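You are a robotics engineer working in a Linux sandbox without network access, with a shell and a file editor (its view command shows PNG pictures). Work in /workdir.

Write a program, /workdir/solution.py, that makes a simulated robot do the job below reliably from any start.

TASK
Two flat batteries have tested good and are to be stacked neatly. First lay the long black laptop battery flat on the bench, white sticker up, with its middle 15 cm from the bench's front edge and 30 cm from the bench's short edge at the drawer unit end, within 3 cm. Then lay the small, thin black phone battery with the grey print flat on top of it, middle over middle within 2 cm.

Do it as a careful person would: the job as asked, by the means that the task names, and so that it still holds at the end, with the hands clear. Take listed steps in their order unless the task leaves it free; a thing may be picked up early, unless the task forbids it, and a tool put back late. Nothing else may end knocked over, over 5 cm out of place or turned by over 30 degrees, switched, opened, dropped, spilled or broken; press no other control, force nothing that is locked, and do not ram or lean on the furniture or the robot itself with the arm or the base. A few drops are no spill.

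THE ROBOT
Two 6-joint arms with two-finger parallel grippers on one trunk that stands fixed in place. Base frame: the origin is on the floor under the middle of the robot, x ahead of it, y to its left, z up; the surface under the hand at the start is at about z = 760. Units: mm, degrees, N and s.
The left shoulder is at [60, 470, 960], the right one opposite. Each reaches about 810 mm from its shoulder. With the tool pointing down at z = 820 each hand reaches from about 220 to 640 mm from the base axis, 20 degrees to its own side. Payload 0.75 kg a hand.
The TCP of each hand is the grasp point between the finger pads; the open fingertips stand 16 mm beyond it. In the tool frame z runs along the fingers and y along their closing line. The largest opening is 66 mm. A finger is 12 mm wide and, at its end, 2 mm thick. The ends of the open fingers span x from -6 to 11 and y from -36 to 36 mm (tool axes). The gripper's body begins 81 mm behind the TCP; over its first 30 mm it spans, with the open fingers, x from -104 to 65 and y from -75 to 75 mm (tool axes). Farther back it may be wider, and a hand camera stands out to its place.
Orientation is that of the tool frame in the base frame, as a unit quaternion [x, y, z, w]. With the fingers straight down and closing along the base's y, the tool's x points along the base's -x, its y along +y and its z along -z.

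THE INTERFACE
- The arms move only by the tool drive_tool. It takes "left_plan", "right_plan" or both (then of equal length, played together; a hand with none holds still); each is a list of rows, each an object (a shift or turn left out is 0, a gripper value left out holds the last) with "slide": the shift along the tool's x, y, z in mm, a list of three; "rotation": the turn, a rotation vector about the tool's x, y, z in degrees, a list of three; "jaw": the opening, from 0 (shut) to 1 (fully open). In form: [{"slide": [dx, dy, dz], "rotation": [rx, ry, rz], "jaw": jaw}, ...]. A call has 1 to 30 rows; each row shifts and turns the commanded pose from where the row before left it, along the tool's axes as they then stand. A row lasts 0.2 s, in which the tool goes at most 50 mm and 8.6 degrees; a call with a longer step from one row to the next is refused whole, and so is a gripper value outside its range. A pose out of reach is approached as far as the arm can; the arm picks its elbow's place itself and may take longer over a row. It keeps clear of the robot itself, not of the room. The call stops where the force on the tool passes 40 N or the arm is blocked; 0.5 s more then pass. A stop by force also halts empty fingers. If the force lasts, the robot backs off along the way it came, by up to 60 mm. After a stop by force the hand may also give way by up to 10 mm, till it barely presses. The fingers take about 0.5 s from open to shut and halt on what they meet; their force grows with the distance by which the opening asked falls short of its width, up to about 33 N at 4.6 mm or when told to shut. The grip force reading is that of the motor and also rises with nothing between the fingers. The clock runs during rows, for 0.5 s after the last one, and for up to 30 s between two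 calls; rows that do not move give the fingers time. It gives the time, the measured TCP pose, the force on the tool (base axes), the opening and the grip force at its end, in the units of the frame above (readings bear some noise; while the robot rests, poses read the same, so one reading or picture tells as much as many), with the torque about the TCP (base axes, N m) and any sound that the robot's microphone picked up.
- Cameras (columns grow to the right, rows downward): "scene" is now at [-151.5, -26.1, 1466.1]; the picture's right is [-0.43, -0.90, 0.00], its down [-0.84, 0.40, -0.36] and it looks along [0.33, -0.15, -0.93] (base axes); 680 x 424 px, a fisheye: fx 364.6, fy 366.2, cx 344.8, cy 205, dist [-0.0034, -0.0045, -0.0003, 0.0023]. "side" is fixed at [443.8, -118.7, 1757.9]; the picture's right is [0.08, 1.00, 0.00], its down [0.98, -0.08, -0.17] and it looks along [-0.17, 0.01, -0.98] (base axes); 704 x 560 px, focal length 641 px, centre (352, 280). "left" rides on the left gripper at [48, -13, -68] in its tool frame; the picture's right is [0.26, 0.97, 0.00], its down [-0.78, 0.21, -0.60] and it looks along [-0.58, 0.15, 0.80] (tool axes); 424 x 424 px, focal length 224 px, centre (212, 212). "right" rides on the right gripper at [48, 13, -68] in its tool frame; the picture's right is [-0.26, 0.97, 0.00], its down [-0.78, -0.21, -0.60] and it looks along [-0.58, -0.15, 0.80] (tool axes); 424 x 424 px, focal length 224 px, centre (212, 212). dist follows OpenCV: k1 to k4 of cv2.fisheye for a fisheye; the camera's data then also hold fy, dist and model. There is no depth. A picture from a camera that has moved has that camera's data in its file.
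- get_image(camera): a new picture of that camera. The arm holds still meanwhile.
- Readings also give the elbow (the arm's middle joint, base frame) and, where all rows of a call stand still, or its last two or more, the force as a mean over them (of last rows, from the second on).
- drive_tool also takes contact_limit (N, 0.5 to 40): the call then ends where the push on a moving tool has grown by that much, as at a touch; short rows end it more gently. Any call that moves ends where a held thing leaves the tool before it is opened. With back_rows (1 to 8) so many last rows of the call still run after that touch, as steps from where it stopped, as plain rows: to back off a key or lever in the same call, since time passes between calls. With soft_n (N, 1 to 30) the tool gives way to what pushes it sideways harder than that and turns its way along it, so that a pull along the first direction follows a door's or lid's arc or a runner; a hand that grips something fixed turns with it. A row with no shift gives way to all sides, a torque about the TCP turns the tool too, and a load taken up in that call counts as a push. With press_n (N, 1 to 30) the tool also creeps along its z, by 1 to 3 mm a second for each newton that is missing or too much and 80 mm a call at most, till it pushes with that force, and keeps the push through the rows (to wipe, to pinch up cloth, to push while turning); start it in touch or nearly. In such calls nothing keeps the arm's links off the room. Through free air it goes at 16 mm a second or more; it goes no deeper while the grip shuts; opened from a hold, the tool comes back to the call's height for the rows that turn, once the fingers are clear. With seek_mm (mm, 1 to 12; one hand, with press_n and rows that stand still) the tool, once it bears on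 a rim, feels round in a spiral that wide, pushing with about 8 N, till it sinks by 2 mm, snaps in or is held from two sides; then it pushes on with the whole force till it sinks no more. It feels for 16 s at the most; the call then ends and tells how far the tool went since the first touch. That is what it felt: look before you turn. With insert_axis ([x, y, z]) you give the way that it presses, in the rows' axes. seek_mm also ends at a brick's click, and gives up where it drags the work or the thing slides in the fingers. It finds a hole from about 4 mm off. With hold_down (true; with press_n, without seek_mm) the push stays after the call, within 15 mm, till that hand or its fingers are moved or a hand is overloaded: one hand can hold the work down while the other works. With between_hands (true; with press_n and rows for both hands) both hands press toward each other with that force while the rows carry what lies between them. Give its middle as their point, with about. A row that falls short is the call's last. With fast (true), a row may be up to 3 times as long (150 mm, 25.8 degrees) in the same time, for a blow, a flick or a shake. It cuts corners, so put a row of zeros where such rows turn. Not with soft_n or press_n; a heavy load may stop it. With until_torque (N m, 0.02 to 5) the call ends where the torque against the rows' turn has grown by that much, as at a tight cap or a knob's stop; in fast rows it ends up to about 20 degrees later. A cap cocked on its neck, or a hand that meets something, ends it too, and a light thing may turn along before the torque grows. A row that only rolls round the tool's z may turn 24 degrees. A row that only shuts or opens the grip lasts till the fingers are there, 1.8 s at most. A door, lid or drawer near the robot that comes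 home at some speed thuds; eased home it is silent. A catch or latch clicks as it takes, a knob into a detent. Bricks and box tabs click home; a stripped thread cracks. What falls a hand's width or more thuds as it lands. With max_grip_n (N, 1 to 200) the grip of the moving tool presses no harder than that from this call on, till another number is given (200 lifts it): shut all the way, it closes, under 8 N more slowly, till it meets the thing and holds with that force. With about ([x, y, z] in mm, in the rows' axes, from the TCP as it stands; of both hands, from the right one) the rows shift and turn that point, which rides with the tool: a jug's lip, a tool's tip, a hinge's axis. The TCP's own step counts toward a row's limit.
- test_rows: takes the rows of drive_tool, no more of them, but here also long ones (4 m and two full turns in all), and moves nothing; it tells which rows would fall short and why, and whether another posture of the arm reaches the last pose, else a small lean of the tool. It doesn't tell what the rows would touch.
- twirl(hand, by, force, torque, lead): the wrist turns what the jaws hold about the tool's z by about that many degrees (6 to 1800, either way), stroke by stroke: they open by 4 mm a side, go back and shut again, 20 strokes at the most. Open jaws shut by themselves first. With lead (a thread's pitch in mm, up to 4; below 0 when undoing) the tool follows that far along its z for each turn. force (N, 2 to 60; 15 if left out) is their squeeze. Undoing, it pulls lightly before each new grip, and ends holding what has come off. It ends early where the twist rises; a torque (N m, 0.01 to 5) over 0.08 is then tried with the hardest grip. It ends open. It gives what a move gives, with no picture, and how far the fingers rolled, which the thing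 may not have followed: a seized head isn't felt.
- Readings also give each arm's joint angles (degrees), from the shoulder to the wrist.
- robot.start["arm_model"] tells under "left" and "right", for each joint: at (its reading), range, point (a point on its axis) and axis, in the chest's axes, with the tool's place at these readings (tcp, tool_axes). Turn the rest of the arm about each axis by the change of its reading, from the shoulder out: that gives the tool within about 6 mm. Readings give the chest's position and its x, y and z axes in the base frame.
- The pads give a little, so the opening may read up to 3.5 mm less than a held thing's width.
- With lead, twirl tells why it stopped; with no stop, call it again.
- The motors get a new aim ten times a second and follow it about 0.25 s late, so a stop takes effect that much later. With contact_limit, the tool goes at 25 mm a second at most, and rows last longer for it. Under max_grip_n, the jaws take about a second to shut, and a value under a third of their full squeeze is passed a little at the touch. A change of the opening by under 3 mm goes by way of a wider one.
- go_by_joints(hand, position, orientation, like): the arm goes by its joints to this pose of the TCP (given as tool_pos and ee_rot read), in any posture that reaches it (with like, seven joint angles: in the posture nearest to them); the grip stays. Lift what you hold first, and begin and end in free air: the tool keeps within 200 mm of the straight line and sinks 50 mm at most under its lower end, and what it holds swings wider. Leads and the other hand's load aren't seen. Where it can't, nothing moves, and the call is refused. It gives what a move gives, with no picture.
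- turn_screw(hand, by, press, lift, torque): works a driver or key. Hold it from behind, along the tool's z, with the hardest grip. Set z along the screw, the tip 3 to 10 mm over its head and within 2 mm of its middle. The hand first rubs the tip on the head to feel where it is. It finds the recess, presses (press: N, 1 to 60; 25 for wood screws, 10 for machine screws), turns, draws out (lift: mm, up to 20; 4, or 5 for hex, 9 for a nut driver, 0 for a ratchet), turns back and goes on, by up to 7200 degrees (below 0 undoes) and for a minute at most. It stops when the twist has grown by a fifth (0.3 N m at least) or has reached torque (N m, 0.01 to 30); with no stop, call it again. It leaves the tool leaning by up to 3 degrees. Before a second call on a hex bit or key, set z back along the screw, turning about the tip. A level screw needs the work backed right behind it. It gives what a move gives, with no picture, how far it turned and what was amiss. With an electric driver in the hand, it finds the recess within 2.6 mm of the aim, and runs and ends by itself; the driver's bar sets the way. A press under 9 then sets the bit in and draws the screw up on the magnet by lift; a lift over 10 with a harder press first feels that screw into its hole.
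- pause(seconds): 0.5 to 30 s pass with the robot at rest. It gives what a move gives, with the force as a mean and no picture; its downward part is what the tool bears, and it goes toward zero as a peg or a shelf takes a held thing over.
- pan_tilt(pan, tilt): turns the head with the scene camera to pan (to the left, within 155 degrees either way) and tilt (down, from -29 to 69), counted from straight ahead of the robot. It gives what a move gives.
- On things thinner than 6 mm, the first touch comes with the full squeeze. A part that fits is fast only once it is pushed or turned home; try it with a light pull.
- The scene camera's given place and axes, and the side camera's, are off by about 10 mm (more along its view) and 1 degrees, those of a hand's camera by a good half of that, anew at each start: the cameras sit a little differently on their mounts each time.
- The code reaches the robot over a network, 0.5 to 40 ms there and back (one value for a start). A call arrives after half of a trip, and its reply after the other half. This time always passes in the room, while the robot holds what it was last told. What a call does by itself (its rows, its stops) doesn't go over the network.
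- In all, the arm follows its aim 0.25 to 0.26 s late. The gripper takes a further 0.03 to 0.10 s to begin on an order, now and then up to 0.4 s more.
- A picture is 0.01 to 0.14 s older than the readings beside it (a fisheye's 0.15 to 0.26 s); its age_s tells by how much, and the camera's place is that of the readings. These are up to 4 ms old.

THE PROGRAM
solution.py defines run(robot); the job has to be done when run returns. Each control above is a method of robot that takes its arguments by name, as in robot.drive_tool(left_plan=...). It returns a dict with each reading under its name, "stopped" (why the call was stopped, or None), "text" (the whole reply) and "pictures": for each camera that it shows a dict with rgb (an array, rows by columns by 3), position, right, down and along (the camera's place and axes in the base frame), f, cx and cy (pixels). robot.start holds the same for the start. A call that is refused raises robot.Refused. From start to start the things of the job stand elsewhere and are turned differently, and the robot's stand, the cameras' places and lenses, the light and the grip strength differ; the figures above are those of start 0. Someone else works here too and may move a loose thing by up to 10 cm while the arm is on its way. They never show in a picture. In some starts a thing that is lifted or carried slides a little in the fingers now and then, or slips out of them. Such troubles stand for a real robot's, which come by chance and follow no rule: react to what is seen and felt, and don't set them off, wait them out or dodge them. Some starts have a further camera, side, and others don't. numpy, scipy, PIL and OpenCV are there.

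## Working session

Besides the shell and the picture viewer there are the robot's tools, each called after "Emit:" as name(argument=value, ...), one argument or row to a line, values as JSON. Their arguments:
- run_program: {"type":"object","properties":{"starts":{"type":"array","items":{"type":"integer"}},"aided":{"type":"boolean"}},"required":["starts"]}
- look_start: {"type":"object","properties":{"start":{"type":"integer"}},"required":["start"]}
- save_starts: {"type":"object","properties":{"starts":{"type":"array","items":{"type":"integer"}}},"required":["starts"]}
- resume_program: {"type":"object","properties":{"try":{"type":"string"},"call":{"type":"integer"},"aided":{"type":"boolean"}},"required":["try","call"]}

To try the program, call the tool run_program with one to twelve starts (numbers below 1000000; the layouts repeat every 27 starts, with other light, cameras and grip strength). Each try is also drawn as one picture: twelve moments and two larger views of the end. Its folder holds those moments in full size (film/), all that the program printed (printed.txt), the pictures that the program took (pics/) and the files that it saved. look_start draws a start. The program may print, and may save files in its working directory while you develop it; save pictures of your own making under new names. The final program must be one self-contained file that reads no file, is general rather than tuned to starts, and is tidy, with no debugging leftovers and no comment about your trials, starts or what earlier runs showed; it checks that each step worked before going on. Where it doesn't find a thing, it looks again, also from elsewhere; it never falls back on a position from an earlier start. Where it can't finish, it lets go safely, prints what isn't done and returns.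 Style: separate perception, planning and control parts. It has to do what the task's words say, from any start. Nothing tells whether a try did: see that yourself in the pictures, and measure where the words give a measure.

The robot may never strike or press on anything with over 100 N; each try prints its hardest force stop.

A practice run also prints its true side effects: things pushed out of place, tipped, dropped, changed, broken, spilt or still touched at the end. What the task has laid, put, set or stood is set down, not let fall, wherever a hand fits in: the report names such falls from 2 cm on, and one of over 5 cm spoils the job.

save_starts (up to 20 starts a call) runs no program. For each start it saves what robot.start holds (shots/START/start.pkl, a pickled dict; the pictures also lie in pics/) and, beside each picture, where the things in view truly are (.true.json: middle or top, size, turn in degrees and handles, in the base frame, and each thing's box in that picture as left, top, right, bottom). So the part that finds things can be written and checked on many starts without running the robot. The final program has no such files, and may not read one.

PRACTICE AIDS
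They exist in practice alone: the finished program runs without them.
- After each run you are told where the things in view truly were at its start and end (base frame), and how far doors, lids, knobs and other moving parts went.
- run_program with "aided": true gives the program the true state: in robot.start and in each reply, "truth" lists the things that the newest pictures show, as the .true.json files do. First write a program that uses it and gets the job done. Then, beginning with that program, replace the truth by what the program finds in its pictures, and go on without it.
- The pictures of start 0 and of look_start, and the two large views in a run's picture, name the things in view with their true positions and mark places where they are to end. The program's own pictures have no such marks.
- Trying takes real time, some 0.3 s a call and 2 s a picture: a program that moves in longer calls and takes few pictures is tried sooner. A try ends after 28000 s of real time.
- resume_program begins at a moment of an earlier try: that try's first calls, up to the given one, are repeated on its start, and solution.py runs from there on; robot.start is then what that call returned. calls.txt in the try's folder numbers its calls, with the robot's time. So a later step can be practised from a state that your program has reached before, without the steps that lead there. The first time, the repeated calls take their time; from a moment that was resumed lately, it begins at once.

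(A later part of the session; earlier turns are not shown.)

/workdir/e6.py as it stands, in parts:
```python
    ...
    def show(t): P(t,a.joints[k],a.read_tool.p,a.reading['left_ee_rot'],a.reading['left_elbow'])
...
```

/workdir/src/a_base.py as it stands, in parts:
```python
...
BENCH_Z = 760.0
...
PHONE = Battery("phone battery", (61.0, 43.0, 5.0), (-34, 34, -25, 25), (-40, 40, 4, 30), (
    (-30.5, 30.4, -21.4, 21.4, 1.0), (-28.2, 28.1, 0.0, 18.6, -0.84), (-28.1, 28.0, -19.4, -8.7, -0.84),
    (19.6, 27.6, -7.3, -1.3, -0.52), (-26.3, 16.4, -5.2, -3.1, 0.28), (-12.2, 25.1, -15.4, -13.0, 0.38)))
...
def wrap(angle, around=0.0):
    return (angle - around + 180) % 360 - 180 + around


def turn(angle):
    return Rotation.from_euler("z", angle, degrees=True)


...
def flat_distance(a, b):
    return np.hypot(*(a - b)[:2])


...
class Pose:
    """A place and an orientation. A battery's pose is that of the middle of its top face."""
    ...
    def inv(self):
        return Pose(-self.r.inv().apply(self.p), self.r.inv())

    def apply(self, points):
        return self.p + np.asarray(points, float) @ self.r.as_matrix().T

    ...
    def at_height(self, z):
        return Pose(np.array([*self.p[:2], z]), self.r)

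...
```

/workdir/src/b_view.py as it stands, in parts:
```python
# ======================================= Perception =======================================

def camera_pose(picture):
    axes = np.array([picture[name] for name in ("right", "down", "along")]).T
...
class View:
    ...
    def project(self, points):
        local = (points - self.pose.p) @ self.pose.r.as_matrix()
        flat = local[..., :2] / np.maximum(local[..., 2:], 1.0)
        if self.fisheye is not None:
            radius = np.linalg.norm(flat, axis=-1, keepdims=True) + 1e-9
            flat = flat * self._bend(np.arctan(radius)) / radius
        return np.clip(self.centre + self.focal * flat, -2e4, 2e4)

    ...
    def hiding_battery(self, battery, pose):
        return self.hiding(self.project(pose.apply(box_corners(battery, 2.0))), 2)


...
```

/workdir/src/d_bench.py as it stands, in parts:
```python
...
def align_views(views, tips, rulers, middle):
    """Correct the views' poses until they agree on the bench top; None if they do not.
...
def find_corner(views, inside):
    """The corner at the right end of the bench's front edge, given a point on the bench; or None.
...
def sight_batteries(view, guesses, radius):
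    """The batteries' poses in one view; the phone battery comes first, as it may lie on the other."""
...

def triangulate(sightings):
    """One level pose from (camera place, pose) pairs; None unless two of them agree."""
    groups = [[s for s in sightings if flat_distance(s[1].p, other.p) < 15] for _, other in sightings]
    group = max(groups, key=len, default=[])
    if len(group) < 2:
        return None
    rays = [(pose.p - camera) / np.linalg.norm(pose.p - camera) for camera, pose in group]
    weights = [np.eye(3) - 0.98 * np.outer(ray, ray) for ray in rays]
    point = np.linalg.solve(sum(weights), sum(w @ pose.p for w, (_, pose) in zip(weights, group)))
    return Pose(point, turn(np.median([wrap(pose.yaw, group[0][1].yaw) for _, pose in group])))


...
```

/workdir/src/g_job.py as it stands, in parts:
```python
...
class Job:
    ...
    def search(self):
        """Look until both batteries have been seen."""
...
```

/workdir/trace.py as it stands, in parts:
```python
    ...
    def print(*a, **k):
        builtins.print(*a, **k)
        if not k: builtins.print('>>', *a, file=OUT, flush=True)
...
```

```bash
cd /workdir; cat src/g_job.py; cat src/rec.py src/trace.py 2>/dev/null || cat rec.py trace.py; cat show.sh
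```

```text
# ======================================== The job =========================================

class Job:
    """Measures the scene, does the next thing that is missing, and measures again."""
    ROUNDS = 8

    def __init__(self, robot):
        self.robot = robot
        self.arms = {side: Arm(robot, side) for side in ("left", "right")}
        self.poses = {}
        self.bench = None
        self.lookouts = None
        self.failed_surveys = 0
        self.failed_grips = []

    def rest(self, but=None):
        for arm in self.arms.values():
            if arm is not but:
                arm.rest()

    def search_views(self):
        """Views of the bench within reach, each with the patch it covers: head first, then hands."""
        self.rest()
        for pan, tilt in ((-5, 50), (20, 45), (-30, 45)):
            self.robot.pan_tilt(pan=pan, tilt=tilt)
            self.robot.pause(seconds=0.5)
            yield View(self.robot.get_image(camera="scene")["pictures"]["scene"]), np.array([450, 0, 0]), 380
        for arm in self.arms.values():
            self.rest(but=arm)
            for pose in sweep_lookouts(arm.model):
                arm.travel(pose)
                yield arm.look(), pose.p + turn(arm.model.azimuth(pose.p)).apply([70, 0, 0]), 260

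    def search(self):
        """Look until both batteries have been seen."""
        for view, middle, radius in self.search_views():
            for battery in (PHONE, LAPTOP):
                if battery not in self.poses:
                    sighting = search_print(view, battery, np.r_[middle[:2], BENCH_Z + battery.size[2]], radius)
                    if sighting and sighting.score > 0.85:
                        self.poses[battery] = sighting.pose.levelled()
                if battery in self.poses:
                    view = view.hiding_battery(battery, self.poses[battery])
            if len(self.poses) == 2:
                return
        missing = " and the ".join(b.name for b in (LAPTOP, PHONE) if b not in self.poses)
        raise Setback(f"the {missing} could not be found")

    def survey(self):
        """Measure the bench's corner and both batteries with the right hand's camera."""
        if len(self.poses) < 2:
            self.search()
        arm = self.arms["right"]
        self.rest(but=arm)
        self.lookouts = self.lookouts or survey_lookouts(arm.model, self.poses[LAPTOP], self.failed_surveys)
        views, tips = [], []
        for pose in self.lookouts:
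            arm.travel(pose)
            views.append(arm.look())
            tips.append(arm.pose.p)
        bench, self.poses = measure_scene(views, tips, self.poses)
        if bench is None:
            self.lookouts = None
            self.failed_surveys += 1
            raise Setback("the laptop battery and the bench's edges were not all seen")
        self.bench = bench
        if PHONE not in self.poses:
            self.search()

    def stacked(self):
        return flat_distance(self.poses[PHONE].p, self.poses[LAPTOP].p) < 11

    def laptop_in_place(self):
        miss = flat_distance(self.poses[LAPTOP].p, laptop_target(self.bench).p)
        return miss < (23 if self.stacked() else 16)

    def transfer(self, battery, place, stacking=False):
        models = {side: arm.model for side, arm in self.arms.items()}
        grip = choose_grip(models, battery, self.poses, place, self.bench, self.failed_grips)
        arm, surveyed = self.arms[grip.side], self.poses[battery]
        self.rest(but=arm)
        handling = Handling(arm, battery, grip, self.poses)
        try:
            place, skew = handling.preview_stack() if stacking else (place, None)
            handling.pick()
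            if not stacking:
                # The readings are off by about as much at the place as they were at the pick.
                offset = self.poses[battery].p - surveyed.p
                place = place.shifted(offset if np.linalg.norm(offset) < 20 else offset * UP)
            handling.carry(grip.laid(place), skew, 15)
        except Setback:
            if handling.tried:
                self.failed_grips.append((battery, grip.side, grip.width(battery)))
            raise
        finally:
            handling.let_go()

    def next_step(self):
        """Do the first thing that is missing; returns False if there is none."""
        laptop, phone = self.poses[LAPTOP], self.poses[PHONE]
        if not self.laptop_in_place():
            place = laptop_place(self.bench, phone)
            if place is None or gap_between(LAPTOP, laptop, PHONE, phone) < 0:
                self.transfer(PHONE, aside_place(self.bench, laptop, phone))
            else:
                self.transfer(LAPTOP, place)
        elif not self.stacked():
            self.transfer(PHONE, on_top_of(laptop), stacking=True)
        else:
            return False
        return True

    def run(self):
        for arm in self.arms.values():
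            arm.calibrate()
        for _ in range(self.ROUNDS):
            try:
                self.survey()
                if not self.next_step():
                    x, y, _ = self.bench.inv().apply(self.poses[LAPTOP].p)
                    print(f"Done: the laptop battery lies {x:.0f} mm from the front edge and {y:.0f} mm from the "
                          f"short edge, the phone battery {flat_distance(*(p.p for p in self.poses.values())):.0f} mm off its middle.")
                    break
            except Setback as setback:
                print(f"Setback: {setback}.")
        else:
            print("Not done.")
        self.rest()


def run(robot):
    Job(robot).run()

import pickle, time
np.set_printoptions(precision=1, suppress=True, linewidth=200)
OUT = open('out.txt', 'w')
def P(*a): print(*a, file=OUT, flush=True)
class Rec:
    def __init__(s, r): s.r = r; s.start = r.start; s.Refused = r.Refused; s.log = []
    def __getattr__(s, n):
        def f(**k):
            a = getattr(s.r, n)(**k); s.log.append((n, k, a))
            if a.get('stopped') or (n == 'drive_tool' and not a['text'].startswith('clock')): P('!!', a['stopped'], '|', a['text'].split('clock')[0])
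            return a
        return f

def fmt(v):
    if isinstance(v, Pose): return f"({v.p} y{v.yaw:.1f} t{v.tilt:.1f})"
    if isinstance(v, Battery): return v.name[:6]
    if isinstance(v, Sighting): return f"{fmt(v.pose)} s{v.score:.2f}"
    if isinstance(v, dict): return '{' + ', '.join(f'{fmt(k)}: {fmt(x)}' for k, x in v.items()) + '}'
    if isinstance(v, (tuple, list)): return '[' + ', '.join(map(fmt, v)) + ']'
    if isinstance(v, Rotation): return str(v.as_rotvec(True))
    if isinstance(v, float): return f'{v:.2f}'
    return str(v)
REC = None
def truth(name):
    for n, k, a in REC.log[::-1]:
        for t in a.get('truth', []) if n == 'get_image' else []:
            if t['name'] == name: return f"T{t['centre']} y{t['yaw']:.0f} t{t.get('tilt')}"
        if n == 'get_image': return ''
def hook(owner, name, show):
    f = owner[name] if isinstance(owner, dict) else getattr(owner, name)
    def g(*a, **k):
        t = time.time(); r = f(*a, **k); s = show(r, *a, **k)
        if s: P(f'#{len(REC.log)} {name}', s, f'[{time.time()-t:.0f}s]' if time.time() - t > 4 else '')
        return r
    owner.__setitem__(name, g) if isinstance(owner, dict) else setattr(owner, name, g)
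def rel(h, b):
    a = h.arm; p = h.poses[b]; hd = attitude_angles(a.pose.r); d = turn(-hd[0]).apply(a.pose.p - p.p)
    return f'tip-top {d} hand {hd - [p.yaw, 0, 0]} skew {fmt(a.skew)}'
G = globals()
hook(G, 'calibrate_mount', lambda r, *a: f'{r[0].p} {r[1]:.2f}')
hook(G, 'measure_scene', lambda r, *a: fmt(r) + (f' uv {r[0].inv().apply(r[1][LAPTOP].p)}' if r[0] else '') + f' {truth(LAPTOP.name)} {truth(PHONE.name)}')
def dump_survey(r, V, tips, guesses):
    T = {}
    for x in [REC.start] + [a for n, k, a in REC.log]: T.update({t['name']: t for t in x.get('truth', [])})
    pickle.dump(dict(views=[dict(rgb=v.rgb.astype(np.uint8), free=v.free, p=v.pose.p, q=v.pose.r.as_quat(), focal=v.focal, centre=v.centre) for v in V], tips=tips, truth=T,
                     guesses={b.name: (g.p, g.yaw) for b, g in guesses.items()}), open(f'surv_{len(REC.log):03d}.pkl', 'wb'))
    if r[0] and 'bench end' in T and LAPTOP.name in T:
        yaw = T['bench end']['yaw'] + 90; C = Pose(np.array(T['bench end']['top']) + turn(yaw).apply([-200, -280, 0]), turn(yaw))
        return f"uverr {(r[0].inv().apply(r[1][LAPTOP].p) - C.inv().apply(T[LAPTOP.name]['centre']))[:2]}"
hook(G, 'measure_scene', dump_survey)
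hook(G, 'choose_grip', lambda r, m, b, p, pl, *a: f'{r} spare {m[r.side].spare_reach(r.hand(b, p[b])):.0f} {m[r.side].spare_reach(r.hand(b, r.laid(pl))):.0f} place {fmt(pl)}')
hook(Handling, 'observe', lambda r, h, b: f'{fmt(b)} {fmt(r)} s{LAST[0]:.2f} {rel(h, b)} {truth(b.name)}')
hook(Handling, 'look_at_load', lambda r, h: f'load {h.load.p} {attitude_angles(h.load.inv().r)} s{LAST[0]:.2f} at {fmt(h.arm.pose * h.load)} {truth(h.battery.name)}')
LAST = [0]
hook(G, 'track_print', lambda r, *a: LAST.__setitem__(0, r.score if r else 0))
hook(Arm, 'move', lambda r, a, g, *s: f'   {a.side[0]} at {a.pose.p} err {a.pose.p - g.p} F {a.reading[a.side + "_force"]} w {a.opening}' if a.pose.p[2] < 850 else '')
hook(Arm, 'set_jaws', lambda r, a, o: f'{a.side[0]} {o} -> {a.opening} at {a.pose.p}' if a.pose.p[2] < 900 else '')
hook(Arm, 'lower_until_touch', lambda r, a, g, o: f'err {a.pose.p - g.p}')
def run(robot):
    global REC, print
    import builtins, traceback
    REC = Rec(robot)
    def print(*a, **k):
        builtins.print(*a, **k)
        if not k: builtins.print('>>', *a, file=OUT, flush=True)
    try: Job(REC).run()
    except Exception: P(traceback.format_exc()); raise
    finally:
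        import gzip; pickle.dump((REC.start, REC.log), gzip.open('rec.pkl.gz', 'wb', compresslevel=1))
grep -v " move " runs/$1/out.txt | cut -c1-${4:-215} | sed -n "${2:-1},${3:-999}p"
```

```bash
cd /workdir; ls runs; ls runs/011* -d; grep -c "!!" runs/01[01]*/out.txt
```

```text
003_start4
004_start4
005_start0
005_start7
006_start1
006_start16
006_start29
006_start3
006_start9
007_start1
007_start11
007_start2
007_start4
008_start0
008_start13
008_start15
008_start2
008_start3
008_start7
009_start7
010_start0
010_start13
010_start7
011_start1
011_start11
011_start16
011_start17
011_start19
011_start2
011_start25
011_start26
011_start3
011_start4
runs/011_start1
runs/011_start11
runs/011_start16
runs/011_start17
runs/011_start19
runs/011_start2
runs/011_start25
runs/011_start26
runs/011_start3
runs/011_start4
runs/010_start0/out.txt:0
runs/010_start13/out.txt:1
runs/010_start7/out.txt:3
runs/011_start1/out.txt:1
runs/011_start11/out.txt:2
runs/011_start16/out.txt:0
runs/011_start17/out.txt:0
runs/011_start19/out.txt:0
runs/011_start2/out.txt:1
runs/011_start25/out.txt:0
runs/011_start26/out.txt:1
runs/011_start3/out.txt:1
runs/011_start4/out.txt:0
```

```bash
cd /workdir; grep -B22 -A8 "!!" runs/011_start1/out.txt | cut -c1-200; echo; grep -B22 -A8 "!!" runs/011_start3/out.txt | cut -c1-200
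```

```text
#55 set_jaws r 66.0 -> 65.6 at [ 354.6 -124.   800.1] 
#64 measure_scene [([ 202.1 -425.2  760. ] y0.5 t0.0), {laptop: ([ 349.5 -123.9  774.6] y-90.6 t0.0), phone : ([290.2  55.7 763.5] y-170.1 t0.0)}] uv [150.  300.   14.6] T[352.0, -119.0, 768.0] y-91 t
#64 measure_scene uverr [-2. -1.] 
#64 choose_grip Grip(side='right', heading=180, lean=12, twist=0) spare 54 185 place ([ 349.5 -123.9  779.6] y-90.6 t0.0) 
#67 observe laptop ([ 351.6 -123.6  772.6] y-89.7 t0.0) s0.98 tip-top [-0.5  2.6 83.1] hand [178.8  10.6   0.7] skew [-1.4  0.6  0. ] T[352.0, -119.0, 768.0] y-91 t0 
#68 move    r at [ 350.4 -122.2  809. ] err [-1.2  1.4  0.5] F [1.3, 3.3, 5.8] w 65.6 
#69 observe laptop ([ 353.  -122.4  773.2] y-89.7 t0.0) s0.96 tip-top [ 0.2  2.6 35.9] hand [180.2  12.1  -0.7] skew [-1.3 -0.4 -0. ] T[352.0, -119.0, 768.0] y-91 t0 
#70 set_jaws r 65.0 -> 65.6 at [ 350.2 -122.5  808.7] 
#74 observe phone  ([294.6  59.1 761.9] y-169.2 t0.0) s0.99 tip-top [ -4.4  -1.3 100. ] hand [179.4  12.2   0.5] skew [ 0.5  0.  -0. ] T[294.0, 62.0, 762.0] y-171 t0 
#75 move    r at [294.7  59.3 826.9] err [ 0.1  0.2 -1. ] F [1.8, 7.3, 5.2] w 65.6 
#76 observe phone  ([294.8  59.  761.8] y-169.3 t0.0) s0.98 tip-top [-0.1  0.3 65.1] hand [179.7  12.    0.5] skew [ 0.6  0.  -0. ] T[294.0, 62.0, 762.0] y-171 t0 
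#77 move    r at [295.6  58.3 796.1] err [ 0.8 -0.7  0.3] F [2.4, 5.5, 5.2] w 65.6 
#78 observe phone  ([295.1  58.9 762. ] y-169.3 t0.0) s0.97 tip-top [ 0.3 -0.7 34.1] hand [179.8  11.8  -0.1] skew [ 0.5  0.1 -0. ] T[294.0, 62.0, 762.0] y-171 t0 
#79 move    r at [296.1  58.8 773.6] err [ 1.  -0.1  0.6] F [2.6, 4.9, 5.4] w 65.6 
#80 observe phone  ([295.2  59.  762. ] y-169.2 t0.0) s0.96 tip-top [ 0.8 -0.4 11.6] hand [180.2  12.   -0.1] skew [ 0.7  0.1 -0. ] T[294.0, 62.0, 762.0] y-171 t0 
#81 move    r at [295.5  58.5 765.1] err [ 0.3 -0.6 -0.7] F [2.8, 5.5, 4.1] w 65.6 
#82 move    r at [294.4  59.3 761.9] err [-0.9  0.3  0.4] F [2.4, 4.9, 4.6] w 65.6 
#83 move    r at [294.1  59.  759.5] err [-1.1 -0.1  0.6] F [-9.8, -24.3, 6.0] w 66.0 
#84 move    r at [294.2  59.1 759.4] err [-1.   0.   2.9] F [-11.2, -26.4, 10.1] w 66.0 
#85 move    r at [294.7  59.1 759.4] err [-0.6  0.1  3. ] F [-9.1, -19.7, 12.9] w 66.0 
#85 lower_until_touch err [-0.6  0.1  1.4] [7s]
#86 observe phone  ([295.7  59.1 761.9] y-169.4 t0.0) s0.96 tip-top [-1.   0.2 -2.5] hand [179.6  12.1   0.1] skew [ 0.8  0.1 -0. ] T[294.0, 62.0, 762.0] y-171 t0 
!! stopped in row 1 (right hand): the force on the tool passed its limit at 40 N (the readings are from after the stop); the commanded pose is now the measured one | 
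#88 set_jaws r 0 -> 42.0 at [295.4  58.5 759.9] 
#89 move    r at [294.8  56.2 787.6] err [-0.6 -2.3 -3.6] F [-0.8, -2.4, -8.3] w 42.0 
#90 move    r at [295.7  59.7 794. ] err [0.3 1.2 2.8] F [4.4, 13.7, -6.0] w 42.0 
#91 look_at_load load [-1.2 -0.1 -2.5] [179.8  12.1   0.1] s0.97 at ([296.3  59.6 796.7] y-169.7 t0.3) T[295.0, 62.0, 797.0] y-171 t0 
#92 move    r at [301.9  33.4 791.4] err [-2.  -0.2  0.9] F [7.8, 22.9, -5.4] w 42.0 
#93 move    r at [312.2   6.8 790.9] err [ 0.2 -0.7  0.4] F [8.5, 20.4, -4.7] w 42.0 
#94 move    r at [320.1 -16.8 791.7] err [-0.1  1.8  1.2] F [8.5, 17.9, -5.3] w 42.0 
#95 move    r at [327.7 -44.1 790.4] err [-0.7  0.6 -0.1] F [9.4, 16.2, -5.4] w 42.0 

#59 set_jaws r 66.0 -> 65.7 at [352.4 -25.5 804.5] 
#68 measure_scene [([ 204.3 -331.2  760. ] y2.0 t0.0), {laptop: ([346.2 -23.5 769.4] y-93.6 t0.0), phone : ([302.8 180.  764.7] y-44.6 t0.0)}] uv [152.5 302.5   9.4] T[351.0, -19.0, 768.0] y-95 t0 T[3
#68 measure_scene uverr [1.5 1.5] [6s]
#68 choose_grip Grip(side='left', heading=0, lean=12, twist=0) spare 269 69 place ([346.2 -23.5 774.4] y-93.6 t0.0) 
#72 observe laptop ([354.2 -18.4 771.6] y-95.0 t0.0) s0.96 tip-top [ 6.6 -6.5 80.9] hand [ 1.6 13.4  1.2] skew [-1.8 -0.8 -0. ] T[351.0, -19.0, 768.0] y-95 t0 
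#73 move    l at [351.1 -17.3 803.1] err [-3.1  1.1 -4.4] F [-9.3, 12.4, 3.3] w 65.9 
#74 observe laptop ([353.2 -17.4 771.8] y-95.2 t0.0) s0.92 tip-top [ 0.1 -2.1 31.4] hand [-0.  11.1  0. ] skew [-1.4 -1.2 -0. ] T[351.0, -19.0, 768.0] y-95 t0 
#75 set_jaws l 65.0 -> 65.9 at [351.3 -17.4 803.1] 
#79 observe phone  ([314.1 192.3 762.1] y-46.6 t0.0) s0.99 tip-top [  2.8 -15.3 100.4] hand [ 2.4 12.7 -1.1] skew [-1.1  0.4  0. ] T[312.0, 189.0, 762.0] y-46 t0 
#80 move    l at [313.7 192.5 828.9] err [-0.4  0.2  0.9] F [1.3, -1.9, 6.7] w 65.9 
#81 observe phone  ([313.4 192.  762.4] y-46.8 t0.0) s0.98 tip-top [-0.1  0.5 66.6] hand [ 0.3 11.9 -0.3] skew [-1.1  0.5  0. ] T[312.0, 189.0, 762.0] y-46 t0 
#82 move    l at [315.  193.9 795.5] err [ 1.6  1.9 -0.8] F [0.1, 0.2, 5.4] w 65.9 
#83 observe phone  ([313.2 192.  762.3] y-46.9 t0.0) s0.98 tip-top [-0.2  2.6 33.2] hand [ 0.  12.1  0.2] skew [-1.2  0.7  0. ] T[312.0, 189.0, 762.0] y-46 t0 
#84 move    l at [314.3 191.6 773.1] err [ 1.  -0.3 -0.2] F [3.4, -3.0, 6.9] w 65.9 
#85 observe phone  ([313.4 191.9 762.2] y-46.9 t0.0) s0.97 tip-top [ 0.8  0.4 10.9] hand [ 0.2 12.   0.2] skew [-1.2  0.6  0. ] T[312.0, 189.0, 762.0] y-46 t0 
#86 move    l at [312.8 190.7 765.8] err [-0.7 -1.2  0.1] F [2.7, -3.5, 6.0] w 65.9 
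#87 move    l at [313.6 192.1 761.9] err [ 0.2  0.2 -0.1] F [1.8, -4.3, 7.2] w 65.9 
#88 move    l at [312.  193.1 759.5] err [-1.4  1.2  0.6] F [-4.5, 2.6, 9.8] w 65.9 
#89 move    l at [312.3 192.9 759.7] err [-1.1  1.   3.2] F [-10.9, 13.1, 20.7] w 65.9 
#90 move    l at [312.3 192.8 759.7] err [-1.1  0.9  3. ] F [-12.4, 12.8, 31.4] w 65.7 
#90 lower_until_touch err [-1.1  0.9  1.5] [9s]
#91 observe phone  ([313.8 192.1 762.2] y-46.9 t0.0) s0.96 tip-top [-1.6 -0.6 -2.4] hand [-0.3 11.8  0.4] skew [-1.1  0.5  0. ] T[312.0, 189.0, 762.0] y-46 t0 
!! stopped in row 1 (left hand): the force on the tool passed its limit at 40 N (the readings are from after the stop); the commanded pose is now the measured one | 
#93 set_jaws l 0 -> 42.0 at [310.3 186.4 759.6] 
#94 move    l at [306.9 189.2 787.4] err [-3.3  2.7 -1.8] F [-1.6, 2.6, -11.0] w 42.0 
#95 move    l at [310.1 187.  790.1] err [-0.2  0.5  0.9] F [-1.0, 2.9, -10.7] w 42.0 
#96 look_at_load load [-2.   0.1 -2.4] [-0.  12.5 -0.1] s0.95 at ([311.1 186.  792.9] y-47.2 t0.3) T[310.0, 183.0, 793.0] y-47 t0 
#97 move    l at [317.  156.8 791.7] err [ 0.8 -1.2  2.8] F [-8.6, 11.9, 1.9] w 42.0 
#98 move    l at [321.3 127.9 789.2] err [-1.1 -1.1  0.3] F [-7.2, 10.8, 3.1] w 42.0 
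#99 move    l at [328.2 100.7 788.4] err [-0.4  0.8 -0.5] F [-9.9, 13.0, 1.4] w 42.0 
#100 move    l at [336.7  71.5 788.6] err [ 1.9  0.5 -0.3] F [-9.9, 15.7, 2.0] w 42.0 
```

```bash
cd /workdir; for r in 010_start13 010_start7 011_start11 011_start2 011_start26; do echo == $r; grep -B2 -A2 "!!" runs/$r/out.txt | cut -c1-220; done
```

```text
== 010_start13
#70 observe laptop ([520.2 -63.3 778.8] y-133.9 t0.0) s0.98 tip-top [-9.6 10.7 68.8] hand [87.3 32.  -2. ] skew [-0.7  2.5  0. ] T[525.0, -52.0, 768.0] y-136 t0 
#71 move    l at [519.2 -62.6 819.4] err [-1.   0.8  2.9] F [-17.9, 23.1, 2.9] w 66.0 
!! stopped in row 3 (left hand): the force on the tool passed its limit at 40 N (the readings are from after the stop); the commanded pose is now the measured one | 
>> Setback: the laptop battery was not where it had been seen.
#85 measure_scene [([ 204.9 -154.4  760. ] y-45.5 t0.0), {laptop: ([437.8  -9.7 776.7] y-137.2 t0.0), phone : ([623.3 134.3 770.5] y-111.6 t0.0)}] uv [ 60.  267.5  16.7] T[434.0, -10.0, 768.0] y-137 t0 T[618.0, 139.0, 76
== 010_start7
#93 move    l at [578.4  49.5 795.4] err [ 0.4  0.6 -0.6] F [-19.4, 16.9, 3.4] w 41.9 
#94 move    l at [565.3  24.2 795.5] err [ 1.2  0.7 -0.5] F [-20.3, 19.3, 2.9] w 41.9 
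!! stopped in row 6 (left hand): the held thing left the tool; the commanded pose is now the measured one | 
#95 move    l at [551.1  -2.  796.8] err [ 0.9 -0.   0.8] F [-0.3, 2.2, 0.5] w 0.0 
#96 move    l at [549.1  -1.2 837. ] err [-2.   0.7 -4.8] F [-2.7, 2.7, -10.0] w 0.0 
--
#137 move    l at [531.6 -31.7 794.4] err [-0.5 -1.6 -0.3] F [-22.5, 23.5, 2.4] w 42.1 
#138 move    l at [521.5 -50.7 794.9] err [1.2 0.5 0.2] F [-21.7, 25.3, 3.6] w 18.2 
!! stopped in row 2 (left hand): the held thing left the tool; the commanded pose is now the measured one | 
#139 move    l at [520.7 -51.  794.6] err [ -0.8  -0.3 -45.3] F [-8.9, 11.0, -0.7] w 0.0 
#140 move    l at [517.3 -46.3 815.3] err [ -4.2   4.4 -24.6] F [-3.9, 3.6, -8.7] w 0.0 
--
#142 set_jaws l 66.0 -> 65.5 at [522.7 -51.3 845.9] 
>> Setback: the phone battery slipped out of the fingers.
!! stopped in row 2 (left hand): the force on the tool passed its limit at 40 N (the readings are from after the stop); the commanded pose is now the measured one | 
#154 measure_scene [([ 191.8 -154.8  760. ] y-44.0 t0.0), {laptop: ([513.4 -41.3 776.7] y-133.5 t0.0), phone : ([509.  -44.8 781.8] y-42.9 t0.0)}] uv [152.5 305.   16.7] T[526.0, -47.0, 768.0] y-135 t0 T[520.0, -51.0, 77
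>> Done: the laptop battery lies 153 mm from the front edge and 305 mm from the short edge, the phone battery 6 mm off its middle.
== 011_start11
#58 move    r at [392.7 -83.2 780.4] err [0.6 1.2 1.9] F [-6.4, -7.5, 2.7] w 36.7 
#59 move    r at [378.3 -66.7 777.1] err [-1.2 -1.1 -1.4] F [-14.0, -16.8, -0.2] w 36.7 
!! stopped in row 5 (right hand): the held thing left the tool; the commanded pose is now the measured one | 
#60 move    r at [367.5 -46.3 781.3] err [0.7 0.6 2.7] F [-5.4, -8.1, 0.4] w 0.0 
#61 move    r at [365.6 -47.9 823.3] err [-2.  -1.6 -3. ] F [-2.8, -1.9, -9.2] w 0.0 
--
#208 lower_until_touch err [1.1 0.4 1.2] [6s]
#209 observe phone  ([291.7 191.3 766.9] y101.7 t0.0) s0.95 tip-top [-0.3  0.6 -3. ] hand [-179.5   12.3   -0. ] skew [ 2.1 -1.4  0. ] T[289.0, 189.0, 762.0] y100 t0 
!! stopped in row 1 (left hand): the force on the tool passed its limit at 40 N (the readings are from after the stop); the commanded pose is now the measured one | 
#211 set_jaws l 0 -> 41.8 at [291.8 190.3 763.9] 
#212 move    l at [290.7 191.7 798.3] err [-1.1  1.4  0.3] F [-0.7, -1.0, -12.4] w 41.8 
== 011_start2
#121 lower_until_touch err [0.4 1.1 1.5] [10s]
#122 observe phone  ([369.2 195.  759.7] y-107.0 t0.0) s0.96 tip-top [ 0.8  0.1 -1.1] hand [180.3  26.2  -0.2] skew [ 3.1 -2.2  0. ] T[377.0, 196.0, 762.0] y-109 t0 
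!! stopped in row 1 (left hand): the force on the tool passed its limit at 40 N (the readings are from after the stop); the commanded pose is now the measured one | 
#124 set_jaws l 0 -> 41.9 at [370.3 194.2 758.6] [5s]
#125 move    l at [369.1 195.5 803.2] err [-1.2  1.4  0.6] F [2.1, -2.8, -8.0] w 41.9 [4s]
== 011_start26
#51 move    r at [ 538.2 -126.2  778.8] err [-0.8 -1.6 -0.9] F [-17.6, -13.8, -0.6] w 36.5 
#52 move    r at [532.6 -96.8 782. ] err [1.8 1.6 2.4] F [-4.8, -5.4, 3.4] w 0.0 
!! stopped in row 1 (right hand): the held thing left the tool; the commanded pose is now the measured one | 
#53 move    r at [532.  -97.1 781.8] err [ -0.6  -0.3 -45.2] F [-9.4, -8.3, -0.9] w 0.0 
#54 move    r at [ 528.3 -100.   808.1] err [ -4.3  -3.3 -18.9] F [-1.0, -2.5, -8.7] w 0.0 
```

```bash
cd /workdir; cat t23.py par.sh lib.py; ls data | wc -l; ls data | head -100 | tr '\n' ' '
```

```text
# full measure_scene on all saved surveys
from lib import *
F=sorted(glob.glob('data/surv_*'))
F=[f for f in F if any(k in f for k in sys.argv[3:])] if sys.argv[3:] else F
for f in F[int(sys.argv[1])::int(sys.argv[2])]:
    V,tips,T=load_survey(f); G={b:tpose(T[b.name],b).shifted(np.array([8,-8,0])) for b in (LAPTOP,PHONE)}
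    t=time.time(); c,P=measure_scene(V,tips,G); C=true_corner(T); B=tpose(T[LAPTOP.name],LAPTOP); Q=tpose(T[PHONE.name],PHONE)
    e1=(c.inv().apply(P[LAPTOP].p)-C.inv().apply(B.p)) if c else None
    e2=(P[LAPTOP].inv().apply(P[PHONE].p)-B.inv().apply(Q.p)) if len(P)==2 else None
    bad=e1 is None or e2 is None or abs(e1[:2]).max()>5 or abs(e2[:2]).max()>(3 if flat_distance(B.p,Q.p)<40 else 10)
    print('BAD' if bad else 'ok ',f[10:-4],e1,e2,'%.0fs'%(time.time()-t),flush=True)
export OMP_NUM_THREADS=1 OPENBLAS_NUM_THREADS=1; s=$1; shift; (python $s 0 2 "$@" & python $s 1 2 "$@"; wait)
import glob,time,pickle,os,sys
from dev_common import runlog, sheet, load, starts
exec(''.join(open(f).read() for f in sorted(glob.glob('/workdir/src/[a-f]_*.py'))))
np.set_printoptions(precision=2,suppress=True,linewidth=200)

import gzip
def rec(r): return pickle.load(gzip.open(f'/workdir/runs/{r}/rec.pkl.gz'))
def calls(r, a, b):
    st, log = rec(r)
    for i in range(a-1, min(b, len(log))):
        n, k, x = log[i]
        s = 'left' if 'left_plan' in k or k.get('camera') == 'left' else 'right'
        rows = k.get(s+'_plan', [])
        print(i+1, n, s, len(rows), 't', x.get('clock'), x.get(s+'_tool_pos'), 'F', x.get(s+'_force'), 'w', x.get(s+'_width'), x.get(s+'_finger_force'), x['stopped'], [(t['name'][:6], t['centre'], t['yaw']) for t in x.get('truth', []) if 'battery' in t['name'] and t['name'][:5] in ('lapto','phone')])

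class Fake:
    def __init__(s, st, log): s.start = st; s.log = log; s.i = 0
    def __getattr__(s, n):
        def f(**k):
            m, _, x = s.log[s.i]; assert m == n, (m, n, s.i); s.i += 1; return x
        return f
def truths(x):
    return {t['name']: t for t in x.get('truth', [])}
def tpose(t, b):
    return Pose(np.array(t['centre'], float) + [0, 0, b.size[2] / 2], turn(t['yaw']))
def true_corner(T):
    yaw = T['bench end']['yaw'] + 90
    return Pose(np.array(T['bench end']['top']) + turn(yaw).apply([-200, -280, 0]), turn(yaw))
def load_survey(f):
    d = pickle.load(open(f, 'rb')); V = []
    for x in d['views']:
        v = View(dict(rgb=x['rgb'], f=1, cx=0, cy=0), Pose(x['p'], Rotation.from_quat(x['q']))); v.focal = x['focal']; v.centre = x['centre']; v.free = x['free']; V.append(v)
    return V, d['tips'], d['truth']
99
al_008_start0_000.pkl al_008_start13_000.pkl al_008_start15_000.pkl al_008_start2_000.pkl al_008_start3_000.pkl al_008_start7_000.pkl al_010_start0_021.pkl al_010_start0_063.pkl al_010_start0_103.pkl al_010_start0_143.pkl al_010_start0_197.pkl al_010_start13_021.pkl al_010_start13_066.pkl al_010_start13_085.pkl al_010_start13_132.pkl al_010_start13_189.pkl al_010_start7_021.pkl al_010_start7_063.pkl al_010_start7_107.pkl al_010_start7_154.pkl surv_008_start0_000.pkl surv_008_start13_000.pkl surv_008_start15_000.pkl surv_008_start2_000.pkl surv_008_start3_000.pkl surv_008_start7_000.pkl surv_010_start0_021.pkl surv_010_start0_063.pkl surv_010_start0_103.pkl surv_010_start0_143.pkl surv_010_start0_197.pkl surv_010_start13_021.pkl surv_010_start13_066.pkl surv_010_start13_085.pkl surv_010_start13_132.pkl surv_010_start13_189.pkl surv_010_start7_021.pkl surv_010_start7_063.pkl surv_010_start7_107.pkl surv_010_start7_154.pkl surv_011_start11_021.pkl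 surv_011_start11_040.pkl surv_011_start11_071.pkl surv_011_start11_144.pkl surv_011_start11_187.pkl surv_011_start11_240.pkl surv_011_start16_021.pkl surv_011_start16_068.pkl surv_011_start16_094.pkl surv_011_start16_120.pkl surv_011_start16_146.pkl surv_011_start16_171.pkl surv_011_start16_199.pkl surv_011_start16_225.pkl surv_011_start17_021.pkl surv_011_start17_066.pkl surv_011_start17_126.pkl surv_011_start19_021.pkl surv_011_start19_080.pkl surv_011_start19_128.pkl surv_011_start19_154.pkl surv_011_start19_180.pkl surv_011_start19_206.pkl surv_011_start19_232.pkl surv_011_start19_258.pkl surv_011_start1_021.pkl surv_011_start1_064.pkl surv_011_start1_117.pkl surv_011_start25_021.pkl surv_011_start25_070.pkl surv_011_start25_082.pkl surv_011_start25_094.pkl surv_011_start25_120.pkl surv_011_start25_147.pkl surv_011_start25_175.pkl surv_011_start25_201.pkl surv_011_start26_021.pkl surv_011_start26_065.pkl surv_011_start26_115.pkl surv_011_start26_146.pkl surv_011_start26_173.pkl surv_011_start26_199.pkl surv_011_start26_225.pkl surv_011_start26_251.pkl surv_011_start2_021.pkl surv_011_start2_067.pkl surv_011_start2_096.pkl surv_011_start2_156.pkl surv_011_start3_021.pkl surv_011_start3_068.pkl surv_011_start3_124.pkl surv_011_start4_021.pkl surv_011_start4_073.pkl surv_011_start4_099.pkl surv_011_start4_126.pkl surv_011_start4_152.pkl surv_011_start4_178.pkl surv_011_start4_205.pkl surv_011_start4_232.pkl 
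```

```bash
cd /workdir; python - <<'E'
import re,glob,numpy as np
# Fz in free descents (hand well above contact) and with load
rows=[]
for f in glob.glob('runs/01[01]*/out.txt'):
    prev=None
    for l in open(f):
        m=re.search(r'move\s+([lr]) at \[(.*?)\] err \[(.*?)\] F \[(.*?)\] w (\S+)',l)
        if m:
            p=np.array(m[2].split(),float);F=np.array(m[4].split(','),float)
            if prev is not None and p[2]<prev[2]-2: rows.append((p[2],F[2],float(m[5]),np.linalg.norm(F)))
            prev=p
r=np.array(rows);print(len(r),np.percentile(r[:,1],[0,5,50,95,99,100]),np.percentile(r[:,3],[50,95,100]))
print(r[r[:,1]>8])
E
```

```text
271 [-10.8   -4.8    3.5    6.7   10.25  12.  ] [ 9.26228913 27.01501499 33.54236128]
[[760.7          8.1         59.2         10.61602562]
 [759.5          9.8         65.9         11.09279045]
 [761.6         11.3         59.3         12.3182791 ]
 [767.           8.1         59.1          9.35841867]
 [762.           8.8         58.9         20.59538783]
 [758.8          8.7         65.3         17.77920133]
 [760.2         12.          59.          12.53195914]
 [761.4         11.8         58.8         13.82353066]]
```

```bash
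cd /workdir; cp -r src src_bak_1; python - <<'E'
p='src/d_bench.py'; s=open(p).read()
a=s.index('def triangulate(')
s=s[:a]+'''def locate(sightings, height):
    """One level pose at this height from (camera place, pose) pairs; None unless two of them agree."""
    poses = [Pose(camera + (pose.p - camera) * (height - camera[2]) / (pose.p[2] - camera[2]), pose.r)
             for camera, pose in sightings]
    group = max(([pose for pose in poses if flat_distance(pose.p, other.p) < 12] for other in poses),
                key=len, default=[])
    if len(group) < 2:
        return None
    return Pose(np.mean([pose.p for pose in group], axis=0),
                turn(np.median([wrap(pose.yaw, group[0].yaw) for pose in group])))


def measure_scene(views, tips, guesses):
    """The bench's corner and the batteries' poses from views of one hand, as far as they show."""
    sighted = [sight_batteries(view, guesses, 140) for view in views]
    ends = [[LAPTOP.window[0], 0, 0], [LAPTOP.window[1], 0, 0]]
    rulers = {i: views[i].project(seen[LAPTOP].apply(ends))
              for i, seen in enumerate(sighted) if LAPTOP in seen}
    aligned = align_views(views, tips, rulers, np.r_[np.mean(tips, axis=0)[:2], BENCH_Z])
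    if aligned is None:
        return None, {}

    def lying_on(battery, support):
        return locate([(new.pose.p, new.pose * old.pose.inv() * seen[battery])
                       for old, new, seen in zip(views, aligned, sighted) if battery in seen],
                      support + battery.size[2])

    laptop, phone = lying_on(LAPTOP, BENCH_Z), lying_on(PHONE, BENCH_Z + LAPTOP.size[2])
    if not (laptop and phone and above_face(LAPTOP, laptop, phone.p)):
        phone = lying_on(PHONE, BENCH_Z)
    poses = {battery: pose for battery, pose in ((LAPTOP, laptop), (PHONE, phone)) if pose}
    if not laptop:
        return None, poses
    bare = [view.hiding_battery(LAPTOP, laptop) for view in aligned]
    return find_corner(bare, laptop.at_height(BENCH_Z).p), poses
'''
open(p,'w').write(s)
p='src/a_base.py'; s=open(p).read()
s=s.replace('''

# ======================================= Perception''','''

def above_face(battery, pose, points, margin=0.0):
    """Whether points lie within the battery's outline, seen from above."""
    return (abs(pose.inv().apply(points)[..., :2]) < np.array(battery.size[:2]) / 2 + margin).all(-1)


# ======================================= Perception''') if 'Perception ====' in s else s.rstrip('\n')+'''


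def above_face(battery, pose, points, margin=0.0):
    """Whether points lie within the battery's outline, seen from above."""
    return (abs(pose.inv().apply(points)[..., :2]) < np.array(battery.size[:2]) / 2 + margin).all(-1)


'''
open(p,'w').write(s)
E
tail -12 src/a_base.py; sh par.sh t23.py > t23_new.txt 2>&1; sort t23_new.txt | cut -c1-130
```

```text
def box_corners(battery, margin=0.0):
    length, width, height = battery.size
    return np.array([[x * (length / 2 + margin), y * (width / 2 + margin), -z * height]
                     for z in (0, 1) for x, y in ((1, 1), (-1, 1), (-1, -1), (1, -1))])


def above_face(battery, pose, points, margin=0.0):
    """Whether points lie within the battery's outline, seen from above."""
    return (abs(pose.inv().apply(points)[..., :2]) < np.array(battery.size[:2]) / 2 + margin).all(-1)


BAD 008_start3_000 None [-0.56  3.72  0.5 ] 7s
BAD 010_start13_085 [-4.24 -5.1   0.  ] [0.24 0.5  0.5 ] 4s
BAD 010_start13_189 [-5.12 -5.83  0.  ] [-0.65  0.3   0.5 ] 3s
BAD 011_start25_021 [-3.59 -5.55  0.  ] [-2.72  4.36  0.5 ] 5s
BAD 011_start25_082 None [0.86 4.3  0.5 ] 5s
BAD 011_start26_065 [-1.41 -5.76  0.  ] [ 0.09 -0.32  0.5 ] 4s
ok  008_start0_000 [-1.5 -1.5  0. ] [-0.13  1.32  0.5 ] 6s
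ok  008_start13_000 [-2.4  -1.54  0.  ] [1.25 1.91 0.5 ] 4s
ok  008_start15_000 [-0.5  0.   0. ] [-0.05  1.91  0.5 ] 4s
ok  008_start2_000 [-2.5 -1.   0. ] [-0.56  3.08  0.5 ] 9s
ok  008_start7_000 [-3.11 -0.4   0.  ] [ 1.43 -1.14  0.5 ] 11s
ok  010_start0_021 [-1.5 -4.   0. ] [0.56 1.02 0.5 ] 6s
ok  010_start0_063 [-2.5 -3.   0. ] [2.   1.68 0.5 ] 6s
ok  010_start0_103 [-2.5 -1.5  0. ] [2.43 2.   0.5 ] 6s
ok  010_start0_143 [ 0.5 -1.5  0. ] [0.94 1.02 0.5 ] 6s
ok  010_start0_197 [-2. -4.  0.] [-0.69 -0.01  0.5 ] 5s
ok  010_start13_021 [-4.9  -4.04  0.  ] [0.68 2.57 0.5 ] 5s
ok  010_start13_066 [-3.28 -4.75  0.  ] [2.5  0.61 0.5 ] 4s
ok  010_start13_132 [-2.62 -3.33  0.  ] [1.7 1.3 0.5] 3s
ok  010_start7_021 [-0.61 -2.9   0.  ] [ 1.19 -0.48  0.5 ] 10s
ok  010_start7_063 [-3.33 -2.63  0.  ] [ 1.06 -0.51  0.5 ] 11s
ok  010_start7_107 [-0.83 -2.63  0.  ] [-0.01  0.29  0.5 ] 10s
ok  010_start7_154 [-2.95 -3.99  0.  ] [-1.43  0.66  0.5 ] 10s
ok  011_start11_021 [-2.5 -2.   0. ] [-3.46  5.5   0.5 ] 6s
ok  011_start11_040 [-2.  -3.5  0. ] [-0.23  2.89  0.5 ] 5s
ok  011_start11_071 [-3.  -2.5  0. ] [-0.32  3.64  0.5 ] 8s
ok  011_start11_144 [-0.5 -2.5  0. ] [-0.17  3.69  0.5 ] 5s
ok  011_start11_187 [-1.5 -0.5  0. ] [1.19 0.45 0.5 ] 8s
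ok  011_start11_240 [-1.5 -0.5  0. ] [-1.22  0.64  0.5 ] 7s
ok  011_start16_021 [-2.07 -3.05  0.  ] [0.02 2.48 0.5 ] 6s
ok  011_start16_068 [-1.97 -2.25  0.  ] [2.08 0.87 0.5 ] 6s
ok  011_start16_094 [-1.97 -2.25  0.  ] [2.01 1.19 0.5 ] 6s
ok  011_start16_120 [-1.97 -2.25  0.  ] [2.28 1.06 0.5 ] 6s
ok  011_start16_146 [-1.97 -2.25  0.  ] [1.64 0.86 0.5 ] 6s
ok  011_start16_171 [-1.97 -2.25  0.  ] [1.74 0.68 0.5 ] 6s
ok  011_start16_199 [-1.97 -2.25  0.  ] [1.59 0.47 0.5 ] 6s
ok  011_start16_225 [-4.47 -2.25  0.  ] [2.49 0.72 0.5 ] 6s
ok  011_start17_021 [-2.73 -1.64  0.  ] [-0.07  1.6   0.5 ] 9s
ok  011_start17_066 [-3.  -2.3  0. ] [0.89 1.57 0.5 ] 11s
ok  011_start17_126 [ 0.2  -0.94  0.  ] [-0.44  1.35  0.5 ] 10s
ok  011_start19_021 [-1.8  -3.33  0.  ] [-1.69  3.6   0.5 ] 11s
ok  011_start19_080 [ 1.27 -0.98  0.  ] [-0.03 -2.87  0.5 ] 7s
ok  011_start19_128 [-0.55  1.24  0.  ] [-2.66  0.15  0.5 ] 10s
ok  011_start19_154 [-0.55  1.24  0.  ] [-2.22 -0.12  0.5 ] 10s
ok  011_start19_180 [-0.55  1.24  0.  ] [-2.95  0.    0.5 ] 10s
ok  011_start19_206 [-3.05  1.24  0.  ] [-2.28 -0.2   0.5 ] 10s
ok  011_start19_232 [-0.55  1.24  0.  ] [-2.46  0.15  0.5 ] 10s
ok  011_start19_258 [-0.55  1.24  0.  ] [-2.01  0.41  0.5 ] 10s
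ok  011_start1_021 [-3.  -0.5  0. ] [0.44 0.95 0.5 ] 6s
ok  011_start1_064 [-2. -1.  0.] [1.64 0.22 0.5 ] 5s
ok  011_start1_117 [ 0.5 -3.5  0. ] [-0.36 -0.13  0.5 ] 6s
ok  011_start25_070 [-2.3  -1.92  0.  ] [0.34 1.63 0.5 ] 4s
ok  011_start25_094 [0.2  0.58 0.  ] [1.13 3.55 0.5 ] 4s
ok  011_start25_120 [2.7  0.58 0.  ] [0.65 3.63 0.5 ] 4s
ok  011_start25_147 [ 0.2  -1.92  0.  ] [0.28 3.98 0.5 ] 4s
ok  011_start25_175 [0.2  0.58 0.  ] [0.82 3.67 0.5 ] 4s
ok  011_start25_201 [ 0.2  -1.92  0.  ] [0.5  3.97 0.5 ] 4s
ok  011_start26_021 [-0.79 -4.47  0.  ] [-3.93  2.03  0.5 ] 6s
ok  011_start26_115 [-3.71 -4.42  0.  ] [ 0.83 -0.21  0.5 ] 4s
ok  011_start26_146 [-3.71 -4.42  0.  ] [ 1.11 -0.37  0.5 ] 5s
ok  011_start26_173 [-3.71 -4.42  0.  ] [ 1.01 -0.47  0.5 ] 5s
ok  011_start26_199 [-1.21 -4.42  0.  ] [ 0.49 -0.11  0.5 ] 4s
ok  011_start26_225 [-3.71 -4.42  0.  ] [ 1.17 -0.04  0.5 ] 4s
ok  011_start26_251 [-3.71 -4.42  0.  ] [ 0.74 -0.67  0.5 ] 4s
ok  011_start2_021 [-2.5 -1.   0. ] [-0.31  3.48  0.5 ] 10s
ok  011_start2_067 [-3.  -2.5  0. ] [0.59 0.37 0.5 ] 8s
ok  011_start2_096 [-3.  -2.5  0. ] [0.8  0.73 0.5 ] 6s
ok  011_start2_156 [-2.  -2.5  0. ] [-1.67  0.55  0.5 ] 8s
ok  011_start3_021 [-1.   1.5  0. ] [0.19 2.9  0.5 ] 8s
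ok  011_start3_068 [-1. -1.  0.] [0.68 0.56 0.5 ] 12s
ok  011_start3_124 [-3.5 -1.   0. ] [-1.61  0.96  0.5 ] 8s
ok  011_start4_021 [-2.55 -0.73  0.  ] [-1.96  3.4   0.5 ] 7s
ok  011_start4_073 [ 0.2  -3.01  0.  ] [0.18 1.52 0.5 ] 4s
ok  011_start4_099 [-2.3  -3.01  0.  ] [0.15 1.81 0.5 ] 4s
ok  011_start4_126 [-2.3  -3.01  0.  ] [-0.4   1.64  0.5 ] 4s
ok  011_start4_152 [-2.3  -3.01  0.  ] [0.3  2.08 0.5 ] 4s
ok  011_start4_178 [-2.3  -3.01  0.  ] [0.14 1.69 0.5 ] 5s
ok  011_start4_205 [-2.3  -3.01  0.  ] [-0.1   1.82  0.5 ] 5s
ok  011_start4_232 [ 0.2  -3.01  0.  ] [0.35 2.18 0.5 ] 4s
```

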